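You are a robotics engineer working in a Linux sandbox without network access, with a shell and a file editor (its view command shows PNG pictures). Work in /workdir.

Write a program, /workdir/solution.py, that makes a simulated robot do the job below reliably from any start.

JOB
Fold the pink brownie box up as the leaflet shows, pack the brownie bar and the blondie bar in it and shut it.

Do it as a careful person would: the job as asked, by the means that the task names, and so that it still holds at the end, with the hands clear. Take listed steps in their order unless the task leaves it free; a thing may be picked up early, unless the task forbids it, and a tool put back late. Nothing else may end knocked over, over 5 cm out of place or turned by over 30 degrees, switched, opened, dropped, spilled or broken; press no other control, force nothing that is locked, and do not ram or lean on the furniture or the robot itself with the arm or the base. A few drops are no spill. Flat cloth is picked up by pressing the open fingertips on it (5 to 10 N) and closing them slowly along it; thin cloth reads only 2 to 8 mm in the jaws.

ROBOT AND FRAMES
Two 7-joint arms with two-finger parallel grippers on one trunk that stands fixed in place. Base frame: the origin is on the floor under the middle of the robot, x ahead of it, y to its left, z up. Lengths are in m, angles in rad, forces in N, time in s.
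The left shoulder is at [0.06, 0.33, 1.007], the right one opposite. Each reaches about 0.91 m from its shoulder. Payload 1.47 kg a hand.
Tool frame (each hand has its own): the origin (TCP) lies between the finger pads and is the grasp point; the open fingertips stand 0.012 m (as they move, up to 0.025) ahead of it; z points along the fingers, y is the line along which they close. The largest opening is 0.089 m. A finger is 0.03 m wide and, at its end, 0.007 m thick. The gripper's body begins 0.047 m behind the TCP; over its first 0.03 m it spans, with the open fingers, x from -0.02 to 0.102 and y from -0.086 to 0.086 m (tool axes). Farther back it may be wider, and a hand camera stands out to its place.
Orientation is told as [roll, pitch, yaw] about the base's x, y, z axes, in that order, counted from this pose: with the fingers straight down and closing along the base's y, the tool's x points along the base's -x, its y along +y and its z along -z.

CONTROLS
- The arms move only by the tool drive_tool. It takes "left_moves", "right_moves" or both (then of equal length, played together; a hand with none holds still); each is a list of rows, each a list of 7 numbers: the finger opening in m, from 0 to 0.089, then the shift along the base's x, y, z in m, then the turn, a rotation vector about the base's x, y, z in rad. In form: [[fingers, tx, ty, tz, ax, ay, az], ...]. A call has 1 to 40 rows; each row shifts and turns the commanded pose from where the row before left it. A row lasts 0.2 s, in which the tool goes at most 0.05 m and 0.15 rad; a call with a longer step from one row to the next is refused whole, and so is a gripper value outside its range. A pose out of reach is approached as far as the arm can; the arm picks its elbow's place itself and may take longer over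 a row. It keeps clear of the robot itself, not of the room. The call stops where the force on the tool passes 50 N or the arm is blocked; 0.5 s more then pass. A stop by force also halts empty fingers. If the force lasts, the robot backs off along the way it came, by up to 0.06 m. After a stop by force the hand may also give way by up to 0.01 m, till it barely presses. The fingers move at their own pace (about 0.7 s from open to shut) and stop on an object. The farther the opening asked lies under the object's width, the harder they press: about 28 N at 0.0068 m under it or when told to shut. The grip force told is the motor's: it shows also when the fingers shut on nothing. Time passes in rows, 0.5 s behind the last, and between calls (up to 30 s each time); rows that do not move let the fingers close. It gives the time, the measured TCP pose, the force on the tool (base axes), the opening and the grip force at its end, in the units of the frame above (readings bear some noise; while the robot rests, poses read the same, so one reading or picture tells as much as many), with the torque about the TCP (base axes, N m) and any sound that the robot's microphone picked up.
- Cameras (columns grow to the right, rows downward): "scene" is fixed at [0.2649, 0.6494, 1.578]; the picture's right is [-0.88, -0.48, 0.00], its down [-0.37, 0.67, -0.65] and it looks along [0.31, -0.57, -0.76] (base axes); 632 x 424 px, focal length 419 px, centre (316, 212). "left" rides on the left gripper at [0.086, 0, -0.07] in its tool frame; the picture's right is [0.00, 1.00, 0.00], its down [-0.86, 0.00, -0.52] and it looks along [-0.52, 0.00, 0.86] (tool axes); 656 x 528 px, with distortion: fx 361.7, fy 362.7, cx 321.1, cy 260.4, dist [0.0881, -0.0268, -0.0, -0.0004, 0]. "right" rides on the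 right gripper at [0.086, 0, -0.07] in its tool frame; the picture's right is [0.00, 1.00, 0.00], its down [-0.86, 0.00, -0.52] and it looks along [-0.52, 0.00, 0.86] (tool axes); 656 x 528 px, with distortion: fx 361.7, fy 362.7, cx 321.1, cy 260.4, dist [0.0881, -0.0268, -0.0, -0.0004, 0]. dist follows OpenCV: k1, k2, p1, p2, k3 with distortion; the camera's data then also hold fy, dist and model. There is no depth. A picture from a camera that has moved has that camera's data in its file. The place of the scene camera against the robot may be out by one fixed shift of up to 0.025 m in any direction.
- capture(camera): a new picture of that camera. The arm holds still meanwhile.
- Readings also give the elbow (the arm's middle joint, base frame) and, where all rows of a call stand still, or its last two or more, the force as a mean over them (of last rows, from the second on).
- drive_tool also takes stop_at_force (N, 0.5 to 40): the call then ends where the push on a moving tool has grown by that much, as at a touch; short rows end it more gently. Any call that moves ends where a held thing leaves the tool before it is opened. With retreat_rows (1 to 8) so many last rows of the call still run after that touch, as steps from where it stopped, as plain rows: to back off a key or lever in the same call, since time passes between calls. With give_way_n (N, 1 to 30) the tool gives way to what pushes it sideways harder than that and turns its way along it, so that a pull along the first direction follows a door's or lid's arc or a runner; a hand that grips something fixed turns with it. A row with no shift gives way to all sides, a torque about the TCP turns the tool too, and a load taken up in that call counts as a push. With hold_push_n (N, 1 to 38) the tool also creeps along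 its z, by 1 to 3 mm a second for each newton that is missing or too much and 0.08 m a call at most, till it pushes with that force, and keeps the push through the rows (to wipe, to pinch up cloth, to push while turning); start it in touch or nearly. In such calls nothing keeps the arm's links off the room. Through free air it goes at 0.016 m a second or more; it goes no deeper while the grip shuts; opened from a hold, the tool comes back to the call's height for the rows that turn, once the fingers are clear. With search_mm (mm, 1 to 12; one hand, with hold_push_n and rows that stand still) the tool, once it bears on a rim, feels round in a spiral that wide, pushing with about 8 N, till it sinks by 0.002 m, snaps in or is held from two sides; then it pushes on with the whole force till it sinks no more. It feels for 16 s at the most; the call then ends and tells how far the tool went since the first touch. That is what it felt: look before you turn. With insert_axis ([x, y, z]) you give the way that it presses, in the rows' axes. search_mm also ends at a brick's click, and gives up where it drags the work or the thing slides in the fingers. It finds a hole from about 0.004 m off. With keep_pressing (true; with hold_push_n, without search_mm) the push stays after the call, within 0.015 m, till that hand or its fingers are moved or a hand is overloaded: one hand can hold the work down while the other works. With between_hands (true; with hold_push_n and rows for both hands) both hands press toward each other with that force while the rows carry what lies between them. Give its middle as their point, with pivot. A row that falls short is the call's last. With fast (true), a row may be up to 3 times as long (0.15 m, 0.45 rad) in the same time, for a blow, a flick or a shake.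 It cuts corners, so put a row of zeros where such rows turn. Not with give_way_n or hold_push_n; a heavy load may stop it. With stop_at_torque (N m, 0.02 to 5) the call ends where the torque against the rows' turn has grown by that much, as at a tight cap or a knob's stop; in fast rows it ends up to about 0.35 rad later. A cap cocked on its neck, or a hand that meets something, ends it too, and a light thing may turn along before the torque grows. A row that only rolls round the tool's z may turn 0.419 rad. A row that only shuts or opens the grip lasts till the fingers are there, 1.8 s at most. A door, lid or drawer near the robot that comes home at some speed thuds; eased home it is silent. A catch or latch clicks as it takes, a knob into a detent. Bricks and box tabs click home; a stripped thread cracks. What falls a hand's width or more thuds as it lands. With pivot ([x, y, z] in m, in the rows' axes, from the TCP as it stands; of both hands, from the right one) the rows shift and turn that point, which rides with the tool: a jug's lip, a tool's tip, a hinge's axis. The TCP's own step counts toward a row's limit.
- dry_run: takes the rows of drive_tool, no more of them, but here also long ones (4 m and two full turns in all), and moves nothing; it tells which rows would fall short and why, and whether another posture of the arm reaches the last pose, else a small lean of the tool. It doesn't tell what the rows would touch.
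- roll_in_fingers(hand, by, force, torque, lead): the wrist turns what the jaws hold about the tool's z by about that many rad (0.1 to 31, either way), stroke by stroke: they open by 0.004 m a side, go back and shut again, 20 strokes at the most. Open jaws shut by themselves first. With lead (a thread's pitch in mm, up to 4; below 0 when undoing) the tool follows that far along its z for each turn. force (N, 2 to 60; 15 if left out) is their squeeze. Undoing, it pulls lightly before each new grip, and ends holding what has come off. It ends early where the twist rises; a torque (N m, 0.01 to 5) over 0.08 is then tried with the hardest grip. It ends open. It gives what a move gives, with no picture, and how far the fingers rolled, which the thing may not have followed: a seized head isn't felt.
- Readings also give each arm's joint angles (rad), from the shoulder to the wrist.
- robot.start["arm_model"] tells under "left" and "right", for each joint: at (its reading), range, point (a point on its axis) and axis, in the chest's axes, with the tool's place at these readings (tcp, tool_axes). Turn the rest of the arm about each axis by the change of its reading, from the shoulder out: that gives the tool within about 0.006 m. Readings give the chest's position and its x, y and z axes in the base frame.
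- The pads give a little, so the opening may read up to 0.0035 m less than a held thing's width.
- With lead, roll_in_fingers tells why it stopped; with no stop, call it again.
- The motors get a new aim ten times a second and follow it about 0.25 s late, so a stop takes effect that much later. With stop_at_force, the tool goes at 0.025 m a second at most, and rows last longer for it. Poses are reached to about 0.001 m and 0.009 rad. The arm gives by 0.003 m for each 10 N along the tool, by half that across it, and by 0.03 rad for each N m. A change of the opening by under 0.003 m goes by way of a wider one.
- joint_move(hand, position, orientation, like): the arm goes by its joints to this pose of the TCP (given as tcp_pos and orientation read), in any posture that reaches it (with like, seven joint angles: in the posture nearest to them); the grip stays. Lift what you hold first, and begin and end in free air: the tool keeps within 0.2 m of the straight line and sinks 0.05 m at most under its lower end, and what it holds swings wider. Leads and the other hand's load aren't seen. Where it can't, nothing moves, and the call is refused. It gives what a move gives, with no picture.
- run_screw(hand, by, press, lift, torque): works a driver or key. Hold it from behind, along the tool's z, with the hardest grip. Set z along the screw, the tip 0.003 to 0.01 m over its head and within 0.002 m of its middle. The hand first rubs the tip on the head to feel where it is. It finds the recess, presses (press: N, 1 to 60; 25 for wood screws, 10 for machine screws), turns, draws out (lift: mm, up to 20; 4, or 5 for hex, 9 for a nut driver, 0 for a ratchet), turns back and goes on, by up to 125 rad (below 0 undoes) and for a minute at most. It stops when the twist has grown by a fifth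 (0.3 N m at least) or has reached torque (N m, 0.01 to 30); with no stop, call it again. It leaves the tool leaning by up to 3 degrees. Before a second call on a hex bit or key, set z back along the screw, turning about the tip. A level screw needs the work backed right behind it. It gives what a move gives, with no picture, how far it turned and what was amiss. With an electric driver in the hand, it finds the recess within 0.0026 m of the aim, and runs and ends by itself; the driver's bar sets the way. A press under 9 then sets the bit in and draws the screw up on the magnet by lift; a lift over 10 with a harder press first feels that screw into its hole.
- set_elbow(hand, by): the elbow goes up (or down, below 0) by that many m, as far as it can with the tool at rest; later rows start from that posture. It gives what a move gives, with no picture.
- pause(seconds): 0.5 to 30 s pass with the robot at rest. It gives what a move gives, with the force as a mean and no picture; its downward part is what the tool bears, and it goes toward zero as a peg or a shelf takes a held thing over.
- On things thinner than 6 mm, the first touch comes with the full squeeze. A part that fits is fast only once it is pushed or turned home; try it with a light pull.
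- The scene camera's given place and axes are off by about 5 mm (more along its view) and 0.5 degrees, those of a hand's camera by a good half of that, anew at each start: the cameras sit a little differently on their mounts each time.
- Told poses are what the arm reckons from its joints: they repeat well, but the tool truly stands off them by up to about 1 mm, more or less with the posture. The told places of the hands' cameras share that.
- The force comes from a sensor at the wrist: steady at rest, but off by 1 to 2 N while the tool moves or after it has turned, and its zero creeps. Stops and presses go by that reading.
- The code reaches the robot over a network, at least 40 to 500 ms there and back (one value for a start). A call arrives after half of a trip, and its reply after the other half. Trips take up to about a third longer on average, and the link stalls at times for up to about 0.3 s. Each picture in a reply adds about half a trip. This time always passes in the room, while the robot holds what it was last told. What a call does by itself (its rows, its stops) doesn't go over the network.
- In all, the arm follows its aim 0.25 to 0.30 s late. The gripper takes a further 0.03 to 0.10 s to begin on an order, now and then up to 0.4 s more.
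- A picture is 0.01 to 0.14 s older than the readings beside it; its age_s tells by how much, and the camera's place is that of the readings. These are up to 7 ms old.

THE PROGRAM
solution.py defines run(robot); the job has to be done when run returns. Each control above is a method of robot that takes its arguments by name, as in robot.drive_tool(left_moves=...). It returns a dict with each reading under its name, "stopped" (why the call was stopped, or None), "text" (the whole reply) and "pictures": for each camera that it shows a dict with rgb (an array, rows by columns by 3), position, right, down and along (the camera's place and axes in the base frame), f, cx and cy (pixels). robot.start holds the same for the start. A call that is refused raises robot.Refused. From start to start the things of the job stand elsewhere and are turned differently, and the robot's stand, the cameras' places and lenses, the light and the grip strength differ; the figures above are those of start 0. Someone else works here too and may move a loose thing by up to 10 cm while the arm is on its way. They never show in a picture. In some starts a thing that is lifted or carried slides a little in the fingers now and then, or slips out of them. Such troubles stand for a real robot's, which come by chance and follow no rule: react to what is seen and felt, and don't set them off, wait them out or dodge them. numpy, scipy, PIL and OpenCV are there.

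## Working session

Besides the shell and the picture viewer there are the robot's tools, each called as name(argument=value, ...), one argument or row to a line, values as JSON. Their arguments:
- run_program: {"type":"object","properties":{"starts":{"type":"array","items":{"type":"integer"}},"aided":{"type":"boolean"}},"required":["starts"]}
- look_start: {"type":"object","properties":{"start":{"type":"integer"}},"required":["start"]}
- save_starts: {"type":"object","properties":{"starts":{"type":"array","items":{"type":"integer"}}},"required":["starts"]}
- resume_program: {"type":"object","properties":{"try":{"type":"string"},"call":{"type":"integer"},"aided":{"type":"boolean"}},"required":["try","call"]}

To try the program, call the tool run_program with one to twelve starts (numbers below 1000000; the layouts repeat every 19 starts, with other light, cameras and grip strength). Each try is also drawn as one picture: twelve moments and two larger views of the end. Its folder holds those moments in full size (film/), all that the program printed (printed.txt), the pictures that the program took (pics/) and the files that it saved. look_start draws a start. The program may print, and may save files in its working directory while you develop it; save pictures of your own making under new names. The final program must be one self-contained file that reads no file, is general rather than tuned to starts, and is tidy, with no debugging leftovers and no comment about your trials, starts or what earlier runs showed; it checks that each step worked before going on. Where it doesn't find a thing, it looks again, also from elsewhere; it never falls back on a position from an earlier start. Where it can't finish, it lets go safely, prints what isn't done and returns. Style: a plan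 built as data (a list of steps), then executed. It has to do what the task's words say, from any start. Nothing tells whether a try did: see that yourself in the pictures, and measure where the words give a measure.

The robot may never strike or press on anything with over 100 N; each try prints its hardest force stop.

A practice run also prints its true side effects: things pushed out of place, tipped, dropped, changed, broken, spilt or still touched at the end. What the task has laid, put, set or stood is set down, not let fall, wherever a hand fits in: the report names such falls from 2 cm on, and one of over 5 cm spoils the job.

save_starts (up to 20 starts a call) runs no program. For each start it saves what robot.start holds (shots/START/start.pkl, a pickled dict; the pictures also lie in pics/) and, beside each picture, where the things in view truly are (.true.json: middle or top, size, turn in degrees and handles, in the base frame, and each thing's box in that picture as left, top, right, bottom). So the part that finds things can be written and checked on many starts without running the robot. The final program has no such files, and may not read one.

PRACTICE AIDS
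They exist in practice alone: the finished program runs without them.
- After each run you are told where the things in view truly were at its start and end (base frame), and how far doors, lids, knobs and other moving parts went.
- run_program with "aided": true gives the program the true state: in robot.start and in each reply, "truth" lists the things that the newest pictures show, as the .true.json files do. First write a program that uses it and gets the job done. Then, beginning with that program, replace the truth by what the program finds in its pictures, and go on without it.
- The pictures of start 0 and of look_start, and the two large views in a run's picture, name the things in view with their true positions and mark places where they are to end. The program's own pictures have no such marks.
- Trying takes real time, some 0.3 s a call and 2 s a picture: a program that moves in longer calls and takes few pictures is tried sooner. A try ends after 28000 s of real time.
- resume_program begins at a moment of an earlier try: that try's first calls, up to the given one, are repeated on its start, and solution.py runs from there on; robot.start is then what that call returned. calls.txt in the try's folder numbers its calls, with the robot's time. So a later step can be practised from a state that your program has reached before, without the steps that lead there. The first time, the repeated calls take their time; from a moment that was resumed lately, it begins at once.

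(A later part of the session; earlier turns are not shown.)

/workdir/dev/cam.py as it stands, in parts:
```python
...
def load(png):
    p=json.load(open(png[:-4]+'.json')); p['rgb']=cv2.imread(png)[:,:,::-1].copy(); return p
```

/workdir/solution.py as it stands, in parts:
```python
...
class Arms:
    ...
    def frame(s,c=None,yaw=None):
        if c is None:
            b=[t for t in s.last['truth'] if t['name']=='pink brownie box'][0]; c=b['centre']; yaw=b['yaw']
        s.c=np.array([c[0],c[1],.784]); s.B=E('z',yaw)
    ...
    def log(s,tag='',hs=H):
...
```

```bash
cd /workdir
mkdir -p dev/parts; cat > dev/parts/p1_motion.py <<'E'
import numpy as np
import cv2
from dataclasses import dataclass, field, replace
from scipy.optimize import least_squares
from scipy.spatial.transform import Rotation

HANDS = ("left", "right")
X, Y, Z = np.eye(3)


class Trouble(Exception):
    """A step that did not work."""


def vec(*values):
    return np.array(values, float)


def turn(axis, degrees):
    return Rotation.from_rotvec(np.radians(degrees) * axis)


def cos(degrees):
    return np.cos(np.radians(degrees))


def sin(degrees):
    return np.sin(np.radians(degrees))


def lean(toward, degrees):
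    """Tips an upright hand's body toward a level direction."""
    return turn(np.cross(Z, toward) / np.linalg.norm(toward), degrees)


@dataclass
class Frame:
    """A level frame: its origin in the base frame (mm) and its yaw (degrees)."""
    origin: np.ndarray
    yaw: float

    @property
    def rot(self):
        return turn(Z, self.yaw)

    def out(self, points):
        return self.origin + self.rot.apply(points)

    def into(self, points):
        return self.rot.inv().apply(points - self.origin)


BASE = Frame(np.zeros(3), 0.0)


# ---------------------------------------------------------------- motion

@dataclass
class Pose:
    """A waypoint: the point midway between the fingertips (mm), the turn from fingers-down,
    the opening (mm), the force to exert there (N) and the longest step per row (mm)."""
    tip: np.ndarray
    rot: Rotation
    gap: float
    push: np.ndarray = field(default_factory=lambda: np.zeros(3))
    step: float = 35.0

    def moved(self, shift, **changes):
        return replace(self, tip=self.tip + shift, **{"push": np.zeros(3), "step": 35.0, **changes})

    def out_of(self, frame):
        return replace(self, tip=frame.out(self.tip), rot=frame.rot * self.rot, push=frame.rot.apply(self.push))

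    def within(self, frame):
        back = frame.rot.inv()
        return replace(self, tip=frame.into(self.tip), rot=back * self.rot, push=back.apply(self.push))


def tip_length(gap):
    """How far the fingertips stand ahead of the TCP: the fingers swing on 55 mm links."""
    return np.sqrt(55.0 ** 2 - (gap / 2 - 8.95) ** 2) - 30.0


class Arm:
    """One arm: its kinematics, its springiness and the pose that it was last told."""
    JOINT_STIFFNESS = vec(1600, 1150, 800, 900, 1500, 650, 1500)
    GIVE_ALONG, GIVE_ACROSS = 0.26, 0.19

    def __init__(self, name, start):
        model = start["arm_model"][name]
        chest, axes = vec(*start["chest position"]), np.array(start["chest axes"])
        self.name = name
        self.zero = np.array(model["at"])
        self.limits = np.array(model["range"])
        self.points = chest + np.array(model["point"]) @ axes
        self.axes = np.array(model["axis"]) @ axes
        self.axes /= np.linalg.norm(self.axes, axis=1)[:, None]
        self.tool_point = chest + np.array(model["tcp"]) @ axes
        self.tool_axes = (np.array(model["tool_axes"]) @ axes).T
        self.joints = self.zero
        self.adopt(start, float(np.clip(start[name + "_gripper_width"] * 1e3, 0, 88.9)))

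    def adopt(self, reply, gap):
        """Takes the measured pose as the commanded one."""
        self.tcp = vec(*reply[self.name + "_tcp_pos"]) * 1e3
        self.rot = Rotation.from_euler("xyz", reply[self.name + "_orientation"])
        self.pose = Pose(self.tcp - self.rot.apply(Z) * tip_length(gap), self.rot, gap)

    def forward(self, joints):
        """The TCP (m), the tool's axes, the joints' points and the Jacobian."""
        rot, shift, points, axes = np.eye(3), np.zeros(3), [], []
        turns = Rotation.from_rotvec(self.axes * (joints - self.zero)[:, None]).as_matrix()
        for point, axis, own in zip(self.points, self.axes, turns):
            points.append(rot @ point + shift)
            axes.append(rot @ axis)
            shift, rot = shift + rot @ (point - own @ point), rot @ own
        tcp, points, axes = rot @ self.tool_point + shift, np.array(points), np.array(axes)
        return tcp, rot @ self.tool_axes, points, np.vstack([np.cross(axes, tcp - points).T, axes.T])

    def compliance(self):
        """How far the tool gives under a force, in mm per N."""
        _, axes, _, jacobian = self.forward(self.joints)
        along = np.outer(axes[:, 2], axes[:, 2])
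        return (1e3 * jacobian[:3] / self.JOINT_STIFFNESS @ jacobian[:3].T
                + self.GIVE_ALONG * along + self.GIVE_ACROSS * (np.eye(3) - along))

    def sample(self, waypoints):
        """Cuts the way through the waypoints into one pose per row."""
        poses, last = [], self.pose
        for goal in waypoints:
            swing = (goal.rot * last.rot.inv()).as_rotvec()
            count = max(1, int(np.ceil(max(np.linalg.norm(goal.tip - last.tip) / goal.step,
                                           np.linalg.norm(goal.push - last.push) / 10,
                                           np.linalg.norm(swing) / 0.14, abs(goal.gap - last.gap) / 24))))
            for part in np.arange(1, count + 1) / count:
                poses.append(Pose(last.tip + part * (goal.tip - last.tip),
                                  Rotation.from_rotvec(part * swing) * last.rot,
                                  last.gap + part * (goal.gap - last.gap),
                                  last.push + part * (goal.push - last.push)))
            last = goal
        return poses

    def rows(self, poses):
        """The rows for these poses; a push is made by aiming past the touch by the arm's give."""
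        give, rows = self.compliance(), []
        for pose in poses:
            tcp = pose.tip + pose.rot.apply(Z) * tip_length(pose.gap) + give @ pose.push
            row = [pose.gap / 1e3, *(tcp - self.tcp) / 1e3, *(pose.rot * self.rot.inv()).as_rotvec()]
            rows.append([float(value) for value in row])
            self.tcp, self.rot, self.pose = tcp, pose.rot, pose
        return rows


class Rig:
    """Both arms, driven through waypoints."""

    def __init__(self, robot):
        self.robot = robot
        self.reply = robot.start
        self.arms = {hand: Arm(hand, robot.start) for hand in HANDS}
        self.heard = ""
        self.note(robot.start)

    def note(self, reply):
        self.reply = reply
        self.heard += reply["text"]
        for hand, arm in self.arms.items():
            arm.joints = vec(*reply[hand + "_joint angles"])

    def pose(self, hand, frame=BASE):
        return self.arms[hand].pose.within(frame)

    def force(self, hand, frame=BASE):
        return frame.rot.inv().apply(self.reply[hand + "_wrist_force"])

    def opening(self, hand):
        return self.reply[hand + "_gripper_width"] * 1e3

    def tip(self, hand, frame=BASE):
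        """The measured point midway between the fingertips."""
        rot = Rotation.from_euler("xyz", self.reply[hand + "_orientation"])
        return frame.into(vec(*self.reply[hand + "_tcp_pos"]) * 1e3 - rot.apply(Z) * tip_length(self.opening(hand)))

    def go(self, frame, **ways):
        """Moves each named hand through its waypoints, given in the frame; the other keeps its pose and push."""
        tracks = {hand: arm.sample([pose.out_of(frame) for pose in ways.get(hand, ())]) or [arm.pose]
                  for hand, arm in self.arms.items()}
        count = max(map(len, tracks.values()))
        for track in tracks.values():
            track += [track[-1]] * (count - len(track))
        for first in range(0, count, 40):
            rows = {hand + "_moves": self.arms[hand].rows(track[first:first + 40]) for hand, track in tracks.items()}
            self.note(self.robot.drive_tool(**rows))
            if self.reply["stopped"]:
                for arm in self.arms.values():
                    arm.adopt(self.reply, arm.pose.gap)
                raise Trouble(self.reply["stopped"])
E
cat > dev/parts/p3_fold.py <<'E'


# ---------------------------------------------------------------- folding

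CARD = 2.8
HALF = CARD / 2
ACROSS = turn(Z, 270)
ALONG = turn(Z, 180)
UPRIGHT = Rotation.identity()


@dataclass
class Panel:
    hinge: np.ndarray
    inward: np.ndarray
    length: float
    wrist: Rotation

    def radial(self, angle):
        return -self.inward * cos(angle) + Z * sin(angle)

    def tangent(self, angle):
        return self.inward * sin(angle) + Z * cos(angle)

    def pad(self, angle, radius, tilt, gap=30.0, **more):
        """The pose with the outer pad's lower edge on the panel's outer face."""
        tilted = lean(-self.inward, tilt)
        edge = self.hinge + HALF * Z + radius * self.radial(angle) - HALF * self.tangent(angle)
        return Pose(edge + tilted.apply(self.inward) * gap / 2, tilted * self.wrist, gap, **more)


class Job:
    def __init__(self, robot):
        self.rig = Rig(robot)
        self.box = None

    def go(self, **ways):
        self.rig.go(self.box, **ways)

    def hop(self, hand, goal, height):
        """Waypoints up to the height, across and down to the goal."""
        here = self.rig.pose(hand, self.box)
        return [here.moved(0 * Z), here.moved(Z * max(0, height - here.tip[2])),
                goal.moved(Z * max(0, height - goal.tip[2])), goal]

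    def press(self, hand, x, y, rot, force, height):
        spot = Pose(vec(x, y, CARD), rot, 0.0)
        return self.hop(hand, spot.moved(8 * Z), height) + [spot.moved(Z, step=4), replace(spot, push=-force * Z)]

    def pry(self, hand, holder, panel, angle, squeeze, lift):
        """Raises a panel off the table by the friction of a pad pushed against its edge."""
        hold = self.rig.pose(holder, self.box)
        way = [panel.pad(0, panel.length + 6, 8, step=4), panel.pad(0, panel.length + 5, 8, push=-3 * Z),
               panel.pad(0, panel.length, 8, push=2 * panel.inward - 3 * Z, step=3)]
        way += [panel.pad(0, panel.length - 2, 8, push=part * squeeze * panel.inward - 3 * Z) for part in (0.5, 1, 1)]
        for now in np.linspace(0, angle, 16):
            push = lift * min(1, now / 14) * panel.tangent(now) - squeeze * panel.radial(now)
            way.append(panel.pad(now, panel.length - 2, 8, push=push))
        way = [pose.within(self.box) for pose in self.rig.arms[hand].sample([pose.out_of(self.box) for pose in way])]
        brace = [replace(hold, push=hold.push - 0.6 * (pose.push @ panel.inward) * panel.inward) for pose in way]
        self.go(**{hand: way, holder: brace})
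        clear = panel.length + 12
        self.go(**{hand: [panel.pad(angle, panel.length, 8), panel.pad(angle - 10, clear, 8, step=8),
                          panel.pad(angle / 2, clear + 4, 16)], holder: [hold]})

    def crease(self, hand, panel, angle, seconds):
        """Bends a half-raised panel past upright and holds it there, so that it stays up."""
        radius = panel.length - 10

        def at(now, **more):
            return panel.pad(now, radius, np.clip(80 - now, 5, 25), **more)
        way = [panel.pad(4, panel.length + 12, 25), at(8, step=12)]
        way += [at(now, push=min(4, now / 15) * panel.tangent(now)) for now in np.linspace(16, angle, 14)]
        self.go(**{hand: way + way[-1:] * int(seconds * 5)})
        self.go(**{hand: [at(now) for now in np.linspace(angle - 15, angle * 0.4, 6)]})

    def fold_side(self, side):
        panel = Panel(vec(76 * side, 22, 0), -side * X, 46, lean(Y, 0) * ACROSS)
        self.go(right=self.press("right", -35 * side, -22, lean(-Y, 30), 28, 20),
                left=self.hop("left", panel.pad(0, panel.length + 6, 8).moved(6 * Z), 70))
        self.locate()
        self.pry("left", "right", panel, 60, 14, 4.3)
        self.locate()
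        self.crease("left", panel, 135, 6)

    def fold_ear(self, hand, wrist, side, end):
        hinge = vec(81 * side, 78 * end, 24)
        half = np.abs(wrist.apply([15, 7, 0]))

        def at(angle, off=0.0):
            along, normal = vec(-side * sin(angle), end * cos(angle), 0), vec(side * cos(angle), end * sin(angle), 0)
            return Pose(hinge + 34 * along + (HALF + off + np.abs(normal) @ half) * normal, lean(end * Y, 10) * wrist, 0.0)
        self.go(**{hand: self.hop(hand, at(0, 12), 70)})
        way = [at(angle) for angle in np.linspace(0, 160, 13)]
        self.go(**{hand: way + way[-1:] * 15})
        self.go(**{hand: [at(angle) for angle in (140, 115, 90, 65)] + [at(65).moved(45 * Z)]})
E
cat > dev/parts/dbg.py <<'E'


np.set_printoptions(precision=1,suppress=True,linewidth=200)
import sys
SH={'left side':'LS','right side':'RS','left front ear':'LFE','right front ear':'RFE','left back ear':'LBE','right back ear':'RBE','front wall':'FW','wall top':'WT','inner wall':'IW','back wall':'BW','lid':'LID','left lid wing':'LW','right lid wing':'RW','lid flap':'FL'}
def LOG(*a): print(*a,file=open('log.txt','a'))
def truth(rig): return {t['name']:t for t in rig.reply.get('truth',[])}
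def true_frame(rig):
    T=truth(rig); b=T.get('pink brownie box')
    if b is None: return None
    M={'left side':(-76.2,0.4),'right side':(76.2,0.4),'front wall':(0,-81.5),'back wall':(0,81.5)}
    P=[(M[k],T['pink brownie box '+k]['pivot'][:2]) for k in M if 'pink brownie box '+k in T]+[((0,0),b['centre'][:2])]
    a=np.array([complex(*p[0]) for p in P]); c=np.array([complex(*p[1]) for p in P])*1e3
    y=np.degrees(np.angle(np.sum((c-c.mean())*np.conj(a-a.mean())))) if len(P)>2 else b['yaw']
    y=np.clip(y,b['yaw']-.5,b['yaw']+.5); o=c.mean()-a.mean()*np.exp(1j*np.radians(y))
    return Frame(vec(o.real,o.imag,783.8),float(y))
_seen={}
def logstate(rig,frame,hands,tag):
    T=truth(rig); o=f"{rig.reply['t']} #{_calls[0]} {tag} "+' '.join(f"{h[0]}{rig.tip(h,frame)}g{rig.opening(h):.0f} F{rig.force(h,frame)}" for h in hands)
    for h in HANDS:
        if h not in hands and rig.arms[h].pose.push.any(): o+=f" {h[0]}F{rig.force(h,frame)}"
        if rig.reply[h+'_elbow'][2]<1.02: o+=f" ELBOW{h[0]}{rig.reply[h+'_elbow'][2]}"
    f=true_frame(rig)
    if f: o+=f" box{frame.into(f.origin)[:2]}{f.yaw-frame.yaw:.1f}"+(f" tilt{T['pink brownie box']['tilt']}" if T['pink brownie box']['tilt'] else '')
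    for k,v in SH.items():
        t=T.get('pink brownie box '+k)
        if t and abs(t['now']-_seen.get(v,0))>1.5: _seen[v]=t['now']; o+=f" {v}={t['now']:.0f}"
    LOG(o.replace('  ',' ').replace('  ',' '),*[l[:150] for l in rig.reply['text'].split('\n') if not l.startswith(('t:','left_','right_','left joints','right joints','chest','truth'))])
    open('joints.txt','a').write(repr({**{k:v for k,v in rig.reply.items() if k not in('text','pictures','arm_model')},'tag':tag,'call':_calls[0],'frame':(frame.origin.tolist(),float(frame.yaw)),'cmd':{h:(a.tcp.tolist(),a.rot.as_rotvec().tolist(),a.pose.tip.tolist(),float(a.pose.gap),a.pose.push.tolist()) for h,a in rig.arms.items()}})+'\n')
_go=Rig.go
def _logged(self,frame,**ways):
    f=sys._getframe(1)
    if f.f_code.co_name=='go': f=f.f_back
    try: _go(self,frame,**ways)
    finally: logstate(self,frame,[h for h in HANDS if h in ways],f.f_code.co_name)
Rig.go=_logged
_calls=[0]
class Counted:
    def __init__(s,r): s._r=r; s.start=dict(r.start); s.Refused=r.Refused
    def __getattr__(s,k):
        def f(**kw):
            _calls[0]+=1; return getattr(s._r,k)(**kw)
        return f
def make(robot):
    robot=Counted(robot)
    if RESUME: robot.start.setdefault('arm_model',RESUME['arm_model']); _calls[0]=RESUME['call']
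    job=Job(robot)
    if RESUME:
        for h,a in job.rig.arms.items():
            c=RESUME['cmd'][h]; a.tcp=vec(*c[0]); a.rot=Rotation.from_rotvec(c[1]); a.pose=Pose(vec(*c[2]),a.rot,c[3],vec(*c[4]))
        job.box=Frame(vec(*RESUME['frame'][0]),RESUME['frame'][1])
    return job
def use_truth():
    def locate(self,*a,**k): self.box=true_frame(self.rig) or self.box
    Job.locate=locate
E
cat > dev/mk.py <<'E'
# usage: mk.py main.py [try call]  -> solution.py (debug build; with resume state)
import sys,glob,pickle,re
s=''.join(open(f).read() for f in sorted(glob.glob('/workdir/dev/parts/p[0-8]*.py')))+open('/workdir/dev/parts/dbg.py').read()
R=None
if len(sys.argv)>2:
    d=glob.glob(f'/workdir/runs/{sys.argv[2]}*')[0]
    R=[x for x in map(eval,open(d+'/joints.txt')) if x['call']==int(sys.argv[3])][-1]
    R={k:R[k] for k in('cmd','frame','call','extra') if k in R}
    R['arm_model']=pickle.load(open('/workdir/shots/%d/start.pkl'%(int(d.split('start')[-1])%19),'rb'))['arm_model']
open('/workdir/solution.py','w').write(s+f'RESUME={R!r}\n'+open(sys.argv[1]).read())
E
cat > dev/log.sh <<'E'
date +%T; cat $(ls -d /workdir/runs/* | tail -1)/log.txt
E
cat > dev/main.py <<'E'
def run(robot):
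    use_truth(); job=make(robot); job.locate()
    job.go(left=[Pose(vec(-100,60,200),turn(Z,a),30) for a in (90,180,270)])
    job.fold_side(-1); job.fold_side(1)
    job.go(right=job.press("right",0,-20,lean(-Y,25),15,15))
    job.locate()
    job.fold_ear('left',ACROSS,1,1); job.fold_ear('left',ACROSS,-1,1)
E
python3 dev/mk.py dev/main.py
```

```text
(no output)
```

run_program(
  starts=[2],
  aided=true,
)

```text
start 2: the program ran to its end; ended at 69 s after 20 calls; force stops 0; side effects: bake box is still touched; picture: runs/017_start2/film.png
truly, at the start (base frame, m): pink brownie box middle [0.529, 0.132, 0.785], turned -9.0 degrees; brownie bar middle [0.595, -0.222, 0.8], turned -74.0 degrees; pink brownie box inside top [0.529, 0.134, 0.787], turned -9.0 degrees; blondie bar middle [0.681, -0.198, 0.8], turned -74.0 degrees; pink brownie box left side middle [0.429, 0.147, 0.785], turned to -0.0 degrees (shut 90.0, open 0.0); pink brownie box left back ear middle [0.445, 0.251, 0.785], turned to 0.0 degrees (shut 90.0, open 0.0); pink brownie box back wall middle [0.545, 0.237, 0.785], turned to -0.0 degrees (shut 90.0, open 0.0); pink brownie box left front ear middle [0.414, 0.041, 0.785], turned to -0.0 degrees (shut 90.0, open 0.0); pink brownie box left lid wing middle [0.471, 0.353, 0.785], turned to 0.0 degrees (shut 90.0, open 0.0); pink brownie box front wall middle [0.513, 0.028, 0.785], turned to -0.0 degrees (shut 90.0, open 0.0); pink brownie box lid middle [0.56, 0.336, 0.785], turned to 0.0 degrees (shut 90.0, open 0.0); pink brownie box inner wall middle [0.505, -0.026, 0.785], turned to 0.0 degrees (shut 90.0, open 0.0); pink brownie box wall top middle [0.509, 0.001, 0.785], turned to -0.0 degrees (shut 90.0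, open 0.0); pink brownie box right side middle [0.629, 0.117, 0.785], turned to -0.0 degrees (shut 90.0, open 0.0); pink brownie box right back ear middle [0.644, 0.221, 0.785], turned to 0.0 degrees (shut 90.0, open 0.0); serving slab middle [0.638, -0.21, 0.787], turned -74.0 degrees
truly, at the end (base frame, m): pink brownie box middle [0.532, 0.131, 0.785], turned -9.0 degrees; brownie bar middle [0.595, -0.222, 0.8], turned -74.0 degrees; pink brownie box inside top [0.533, 0.133, 0.787], turned -9.0 degrees; blondie bar middle [0.681, -0.198, 0.8], turned -74.0 degrees; pink brownie box front wall middle [0.516, 0.027, 0.785], turned to 0.3 degrees (shut 90.0, open 0.0); pink brownie box left side middle [0.452, 0.144, 0.809], turned to 77.0 degrees (shut 90.0, open 0.0); pink brownie box wall top middle [0.512, 0.0, 0.785], turned to -0.0 degrees (shut 90.0, open 0.0); pink brownie box right side middle [0.63, 0.116, 0.795], turned to 24.6 degrees (shut 90.0, open 0.0); pink brownie box left front ear middle [0.435, 0.038, 0.808], turned to -0.1 degrees (shut 90.0, open 0.0); pink brownie box left back ear middle [0.468, 0.248, 0.808], turned to -0.3 degrees (shut 90.0, open 0.0); pink brownie box right front ear middle [0.613, 0.01, 0.795], turned to 0.0 degrees (shut 90.0, open 0.0); pink brownie box inner wall middle [0.507, -0.027, 0.785], turned to -0.0 degrees (shut 90.0, open 0.0); pink brownie box back wall middle [0.549, 0.236, 0.785], turned to 0.0 degrees (shut 90.0, open 0.0); pink brownie box right back ear middle [0.646, 0.22, 0.795], turned to 0.1 degrees (shut 90.0, open 0.0); pink brownie box lid middle [0.565, 0.335, 0.785], turned to -0.0 degrees (shut 90.0, open 0.0); pink brownie box left lid wing middle [0.476, 0.352, 0.785], turned to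 0.0 degrees (shut 90.0, open 0.0)
truly, parts that move: pink brownie box left side turns from 90 (shut) to 0 (open) degrees: -0 at the start, -0 to 132.2 on the way, 77 at the end; pink brownie box left back ear turns from 90 (shut) to 0 (open) degrees: 0 at the start, -0.3 to 0.1 on the way, -0.3 at the end; pink brownie box back wall turns from 90 (shut) to 0 (open) degrees: -0 at the start, -0 to 0.3 on the way, 0 at the end; pink brownie box left front ear turns from 90 (shut) to 0 (open) degrees: -0 at the start, -0.1 to -0 on the way, -0.1 at the end; pink brownie box left lid wing turns from 90 (shut) to 0 (open) degrees: 0 at the start, 0 to 0 on the way, 0 at the end; pink brownie box front wall turns from 90 (shut) to 0 (open) degrees: -0 at the start, -0 to 0.3 on the way, 0.3 at the end; pink brownie box lid turns from 90 (shut) to 0 (open) degrees: 0 at the start, -0.3 to 0 on the way, -0 at the end; pink brownie box inner wall turns from 90 (shut) to 0 (open) degrees: 0 at the start, 0 to 0 on the way, -0 at the end
```

```bash
sh /workdir/dev/log.sh
```

```text
23:12:55
7.6 #1 run l[-100.6 60.8 199.9]g30 F[-0.6 1.1 -3. ] box[0. 0.]0.0
12.4 #2 fold_side l[-114. 22.  8.1]g30 F[-1.3 1.3 -3.1] r[ 35.7 -22. 3.7]g0 F[-1.8 -2.3 18.4] box[0.2 0.2]-0.0
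17.8 #3 pry l[-87. 22.9 40.7]g33 F[-13.6 2.4 7.1] r[ 35.8 -22.1 3.8]g0 F[ 7. -0.1 27.9] box[0.4 0.1]-0.2 LS=54
19.5 #4 pry l[-116.7 21.6 35.6]g30 F[-1.3 1.3 -3.1] r[ 35.8 -22. 3.8]g0 F[ 1.5 1.1 26.1] box[0.4 0.1]-0.2 LS=24
30.7 #6 crease l[-35.9 22.5 30.3]g31 F[-2.6 1.4 -0.5] rF[ 1.6 1.3 26.4] box[0. 0.]0.0 LS=132
32.9 #7 crease l[-86.4 22.4 36.3]g30 F[-2.2 1.6 -3. ] rF[ 2.1 1.5 26.3] box[0. 0.]0.0 LS=77
35.9 #8 fold_side l[111.8 21.8 8. ]g30 F[ 0.4 0.9 -2.5] r[-35.8 -22.2 3.3]g0 F[-0.7 -2.2 31. ] box[0. 0.]0.0
41.3 #9 pry l[84.5 24.1 41.2]g33 F[11.3 3.3 6.9] r[-36.7 -21.8 3.3]g0 F[-7.1 -1.1 28. ] box[-1.1 0.8]0.7 RS=56
43.0 #10 pry l[114.6 21.7 34.6]g30 F[ 1.3 0.8 -2.6] r[-36.6 -21.9 3.2]g0 F[-1.8 -1.2 29. ] box[-1.1 0.8]0.7 RS=25
46.4 #12 crease l[117.3 20.7 21.2]g30 F[ 1.2 0.6 -2.4] rF[-1.5 -1.3 29. ] box[-0. 0.2]-0.2
47.2 #13 crease l[117.3 20.7 21.2]g30 F[ 1.3 0.6 -2.5] rF[-1.5 -1.4 28.9] box[-0. 0.2]-0.2 left hand out of reach, approached as far as the arm can: row 1 (row 1: the arm is stretched; short by 0.013 m and 0.0 rad)
49.8 #14 run r[ 0.3 -19.8 3.6]g0 F[ 1.5 1.9 12.9] box[0.3 0.5]-0.3
50.9 #15 fold_ear l[115.6 22. 32.6]g30 F[ 1.3 0.2 -2.7] rF[ 0.8 0.7 15.1] box[0. 0.]0.0 left hand out of reach, approached as far as the arm can: row 2 (row 2: the arm is stretched; short by 0.023 m and 0.0 rad)
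57.1 #16 fold_ear l[ 71.3 -39.9 32.5]g0 F[ 1.4 0.3 -2.3] rF[ 0.7 1. 14.9] box[0. 0.]0.0
59.0 #17 fold_ear l[71.9 18.5 77.4]g0 F[ 1.6 0.4 -2.3] rF[ 0.5 1.1 14.8] box[0. 0.]0.0
61.4 #18 fold_ear l[-82.7 21.2 47.3]g0 F[-3.2 2.5 27.1] rF[ 1.4 1.8 13.9] box[0. 0.]0.0 LS=81
67.6 #19 fold_ear l[-30.5 -12.4 34.8]g0 F[11. 39.6 1.7] rF[ -7.3 -30.4 18. ] box[ 5.8 -10.9]-0.9 LS=77
69.4 #20 fold_ear l[-44.3 18.3 77.4]g0 F[ 1.3 0.6 -2.6] rF[ 2.5 -4.1 15.5] box[ 3.8 -2.3]-0.6
```

```bash
cd /workdir; ls; ls dev dev/parts; ls runs
```

```text
dev
m.png
m2.png
pics
runs
shots
solution.py
start0
dev:
base0.py
base1.py
cam.py
fitk.py
kin.py
log.sh
main.py
maps.py
mk.py
mont.py
ortho.py
parts

dev/parts:
dbg.py
p1_motion.py
p3_fold.py
002_start7
003_start7
004_start7
005_start7
006_start7
007_start7
008_start7
009_start7
010_start7
011_start7
012_start7
013_start7
014_start7
015_start7
016_start14
017_start2
```

```bash
cd /workdir; cat dev/parts/p1_motion.py; cat dev/parts/p3_fold.py
```

```text
import numpy as np
import cv2
from dataclasses import dataclass, field, replace
from scipy.optimize import least_squares
from scipy.spatial.transform import Rotation

HANDS = ("left", "right")
X, Y, Z = np.eye(3)


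class Trouble(Exception):
    """A step that did not work."""


def vec(*values):
    return np.array(values, float)


def turn(axis, degrees):
    return Rotation.from_rotvec(np.radians(degrees) * axis)


def cos(degrees):
    return np.cos(np.radians(degrees))


def sin(degrees):
    return np.sin(np.radians(degrees))


def lean(toward, degrees):
    """Tips an upright hand's body toward a level direction."""
    return turn(np.cross(Z, toward) / np.linalg.norm(toward), degrees)


@dataclass
class Frame:
    """A level frame: its origin in the base frame (mm) and its yaw (degrees)."""
    origin: np.ndarray
    yaw: float

    @property
    def rot(self):
        return turn(Z, self.yaw)

    def out(self, points):
        return self.origin + self.rot.apply(points)

    def into(self, points):
        return self.rot.inv().apply(points - self.origin)


BASE = Frame(np.zeros(3), 0.0)


# ---------------------------------------------------------------- motion

@dataclass
class Pose:
    """A waypoint: the point midway between the fingertips (mm), the turn from fingers-down,
    the opening (mm), the force to exert there (N) and the longest step per row (mm)."""
    tip: np.ndarray
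    rot: Rotation
    gap: float
    push: np.ndarray = field(default_factory=lambda: np.zeros(3))
    step: float = 35.0

    def moved(self, shift, **changes):
        return replace(self, tip=self.tip + shift, **{"push": np.zeros(3), "step": 35.0, **changes})

    def out_of(self, frame):
        return replace(self, tip=frame.out(self.tip), rot=frame.rot * self.rot, push=frame.rot.apply(self.push))

    def within(self, frame):
        back = frame.rot.inv()
        return replace(self, tip=frame.into(self.tip), rot=back * self.rot, push=back.apply(self.push))


def tip_length(gap):
    """How far the fingertips stand ahead of the TCP: the fingers swing on 55 mm links."""
    return np.sqrt(55.0 ** 2 - (gap / 2 - 8.95) ** 2) - 30.0


class Arm:
    """One arm: its kinematics, its springiness and the pose that it was last told."""
    JOINT_STIFFNESS = vec(1600, 1150, 800, 900, 1500, 650, 1500)
    GIVE_ALONG, GIVE_ACROSS = 0.26, 0.19

    def __init__(self, name, start):
        model = start["arm_model"][name]
        chest, axes = vec(*start["chest position"]), np.array(start["chest axes"])
        self.name = name
        self.zero = np.array(model["at"])
        self.limits = np.array(model["range"])
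        self.points = chest + np.array(model["point"]) @ axes
        self.axes = np.array(model["axis"]) @ axes
        self.axes /= np.linalg.norm(self.axes, axis=1)[:, None]
        self.tool_point = chest + np.array(model["tcp"]) @ axes
        self.tool_axes = (np.array(model["tool_axes"]) @ axes).T
        self.joints = self.zero
        self.adopt(start, float(np.clip(start[name + "_gripper_width"] * 1e3, 0, 88.9)))

    def adopt(self, reply, gap):
        """Takes the measured pose as the commanded one."""
        self.tcp = vec(*reply[self.name + "_tcp_pos"]) * 1e3
        self.rot = Rotation.from_euler("xyz", reply[self.name + "_orientation"])
        self.pose = Pose(self.tcp - self.rot.apply(Z) * tip_length(gap), self.rot, gap)

    def forward(self, joints):
        """The TCP (m), the tool's axes, the joints' points and the Jacobian."""
        rot, shift, points, axes = np.eye(3), np.zeros(3), [], []
        turns = Rotation.from_rotvec(self.axes * (joints - self.zero)[:, None]).as_matrix()
        for point, axis, own in zip(self.points, self.axes, turns):
            points.append(rot @ point + shift)
            axes.append(rot @ axis)
            shift, rot = shift + rot @ (point - own @ point), rot @ own
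        tcp, points, axes = rot @ self.tool_point + shift, np.array(points), np.array(axes)
        return tcp, rot @ self.tool_axes, points, np.vstack([np.cross(axes, tcp - points).T, axes.T])

    def compliance(self):
        """How far the tool gives under a force, in mm per N."""
        _, axes, _, jacobian = self.forward(self.joints)
        along = np.outer(axes[:, 2], axes[:, 2])
        return (1e3 * jacobian[:3] / self.JOINT_STIFFNESS @ jacobian[:3].T
                + self.GIVE_ALONG * along + self.GIVE_ACROSS * (np.eye(3) - along))

    def sample(self, waypoints):
        """Cuts the way through the waypoints into one pose per row."""
        poses, last = [], self.pose
        for goal in waypoints:
            swing = (goal.rot * last.rot.inv()).as_rotvec()
            count = max(1, int(np.ceil(max(np.linalg.norm(goal.tip - last.tip) / goal.step,
                                           np.linalg.norm(goal.push - last.push) / 10,
                                           np.linalg.norm(swing) / 0.14, abs(goal.gap - last.gap) / 24))))
            for part in np.arange(1, count + 1) / count:
                poses.append(Pose(last.tip + part * (goal.tip - last.tip),
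                                  Rotation.from_rotvec(part * swing) * last.rot,
                                  last.gap + part * (goal.gap - last.gap),
                                  last.push + part * (goal.push - last.push)))
            last = goal
        return poses

    def rows(self, poses):
        """The rows for these poses; a push is made by aiming past the touch by the arm's give."""
        give, rows = self.compliance(), []
        for pose in poses:
            tcp = pose.tip + pose.rot.apply(Z) * tip_length(pose.gap) + give @ pose.push
            row = [pose.gap / 1e3, *(tcp - self.tcp) / 1e3, *(pose.rot * self.rot.inv()).as_rotvec()]
            rows.append([float(value) for value in row])
            self.tcp, self.rot, self.pose = tcp, pose.rot, pose
        return rows


class Rig:
    """Both arms, driven through waypoints."""

    def __init__(self, robot):
        self.robot = robot
        self.reply = robot.start
        self.arms = {hand: Arm(hand, robot.start) for hand in HANDS}
        self.heard = ""
        self.note(robot.start)

    def note(self, reply):
        self.reply = reply
        self.heard += reply["text"]
        for hand, arm in self.arms.items():
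            arm.joints = vec(*reply[hand + "_joint angles"])

    def pose(self, hand, frame=BASE):
        return self.arms[hand].pose.within(frame)

    def force(self, hand, frame=BASE):
        return frame.rot.inv().apply(self.reply[hand + "_wrist_force"])

    def opening(self, hand):
        return self.reply[hand + "_gripper_width"] * 1e3

    def tip(self, hand, frame=BASE):
        """The measured point midway between the fingertips."""
        rot = Rotation.from_euler("xyz", self.reply[hand + "_orientation"])
        return frame.into(vec(*self.reply[hand + "_tcp_pos"]) * 1e3 - rot.apply(Z) * tip_length(self.opening(hand)))

    def go(self, frame, **ways):
        """Moves each named hand through its waypoints, given in the frame; the other keeps its pose and push."""
        tracks = {hand: arm.sample([pose.out_of(frame) for pose in ways.get(hand, ())]) or [arm.pose]
                  for hand, arm in self.arms.items()}
        count = max(map(len, tracks.values()))
        for track in tracks.values():
            track += [track[-1]] * (count - len(track))
        for first in range(0, count, 40):
            rows = {hand + "_moves": self.arms[hand].rows(track[first:first + 40]) for hand, track in tracks.items()}
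            self.note(self.robot.drive_tool(**rows))
            if self.reply["stopped"]:
                for arm in self.arms.values():
                    arm.adopt(self.reply, arm.pose.gap)
                raise Trouble(self.reply["stopped"])


# ---------------------------------------------------------------- folding

CARD = 2.8
HALF = CARD / 2
ACROSS = turn(Z, 270)
ALONG = turn(Z, 180)
UPRIGHT = Rotation.identity()


@dataclass
class Panel:
    hinge: np.ndarray
    inward: np.ndarray
    length: float
    wrist: Rotation

    def radial(self, angle):
        return -self.inward * cos(angle) + Z * sin(angle)

    def tangent(self, angle):
        return self.inward * sin(angle) + Z * cos(angle)

    def pad(self, angle, radius, tilt, gap=30.0, **more):
        """The pose with the outer pad's lower edge on the panel's outer face."""
        tilted = lean(-self.inward, tilt)
        edge = self.hinge + HALF * Z + radius * self.radial(angle) - HALF * self.tangent(angle)
        return Pose(edge + tilted.apply(self.inward) * gap / 2, tilted * self.wrist, gap, **more)


class Job:
    def __init__(self, robot):
        self.rig = Rig(robot)
        self.box = None

    def go(self, **ways):
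        self.rig.go(self.box, **ways)

    def hop(self, hand, goal, height):
        """Waypoints up to the height, across and down to the goal."""
        here = self.rig.pose(hand, self.box)
        return [here.moved(0 * Z), here.moved(Z * max(0, height - here.tip[2])),
                goal.moved(Z * max(0, height - goal.tip[2])), goal]

    def press(self, hand, x, y, rot, force, height):
        spot = Pose(vec(x, y, CARD), rot, 0.0)
        return self.hop(hand, spot.moved(8 * Z), height) + [spot.moved(Z, step=4), replace(spot, push=-force * Z)]

    def pry(self, hand, holder, panel, angle, squeeze, lift):
        """Raises a panel off the table by the friction of a pad pushed against its edge."""
        hold = self.rig.pose(holder, self.box)
        way = [panel.pad(0, panel.length + 6, 8, step=4), panel.pad(0, panel.length + 5, 8, push=-3 * Z),
               panel.pad(0, panel.length, 8, push=2 * panel.inward - 3 * Z, step=3)]
        way += [panel.pad(0, panel.length - 2, 8, push=part * squeeze * panel.inward - 3 * Z) for part in (0.5, 1, 1)]
        for now in np.linspace(0, angle, 16):
            push = lift * min(1, now / 14) * panel.tangent(now) - squeeze * panel.radial(now)
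            way.append(panel.pad(now, panel.length - 2, 8, push=push))
        way = [pose.within(self.box) for pose in self.rig.arms[hand].sample([pose.out_of(self.box) for pose in way])]
        brace = [replace(hold, push=hold.push - 0.6 * (pose.push @ panel.inward) * panel.inward) for pose in way]
        self.go(**{hand: way, holder: brace})
        clear = panel.length + 12
        self.go(**{hand: [panel.pad(angle, panel.length, 8), panel.pad(angle - 10, clear, 8, step=8),
                          panel.pad(angle / 2, clear + 4, 16)], holder: [hold]})

    def crease(self, hand, panel, angle, seconds):
        """Bends a half-raised panel past upright and holds it there, so that it stays up."""
        radius = panel.length - 10

        def at(now, **more):
            return panel.pad(now, radius, np.clip(80 - now, 5, 25), **more)
        way = [panel.pad(4, panel.length + 12, 25), at(8, step=12)]
        way += [at(now, push=min(4, now / 15) * panel.tangent(now)) for now in np.linspace(16, angle, 14)]
        self.go(**{hand: way + way[-1:] * int(seconds * 5)})
        self.go(**{hand: [at(now) for now in np.linspace(angle - 15, angle * 0.4, 6)]})

    def fold_side(self, side):
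        panel = Panel(vec(76 * side, 22, 0), -side * X, 46, lean(Y, 0) * ACROSS)
        self.go(right=self.press("right", -35 * side, -22, lean(-Y, 30), 28, 20),
                left=self.hop("left", panel.pad(0, panel.length + 6, 8).moved(6 * Z), 70))
        self.locate()
        self.pry("left", "right", panel, 60, 14, 4.3)
        self.locate()
        self.crease("left", panel, 135, 6)

    def fold_ear(self, hand, wrist, side, end):
        hinge = vec(81 * side, 78 * end, 24)
        half = np.abs(wrist.apply([15, 7, 0]))

        def at(angle, off=0.0):
            along, normal = vec(-side * sin(angle), end * cos(angle), 0), vec(side * cos(angle), end * sin(angle), 0)
            return Pose(hinge + 34 * along + (HALF + off + np.abs(normal) @ half) * normal, lean(end * Y, 10) * wrist, 0.0)
        self.go(**{hand: self.hop(hand, at(0, 12), 70)})
        way = [at(angle) for angle in np.linspace(0, 160, 13)]
        self.go(**{hand: way + way[-1:] * 15})
        self.go(**{hand: [at(angle) for angle in (140, 115, 90, 65)] + [at(65).moved(45 * Z)]})
```

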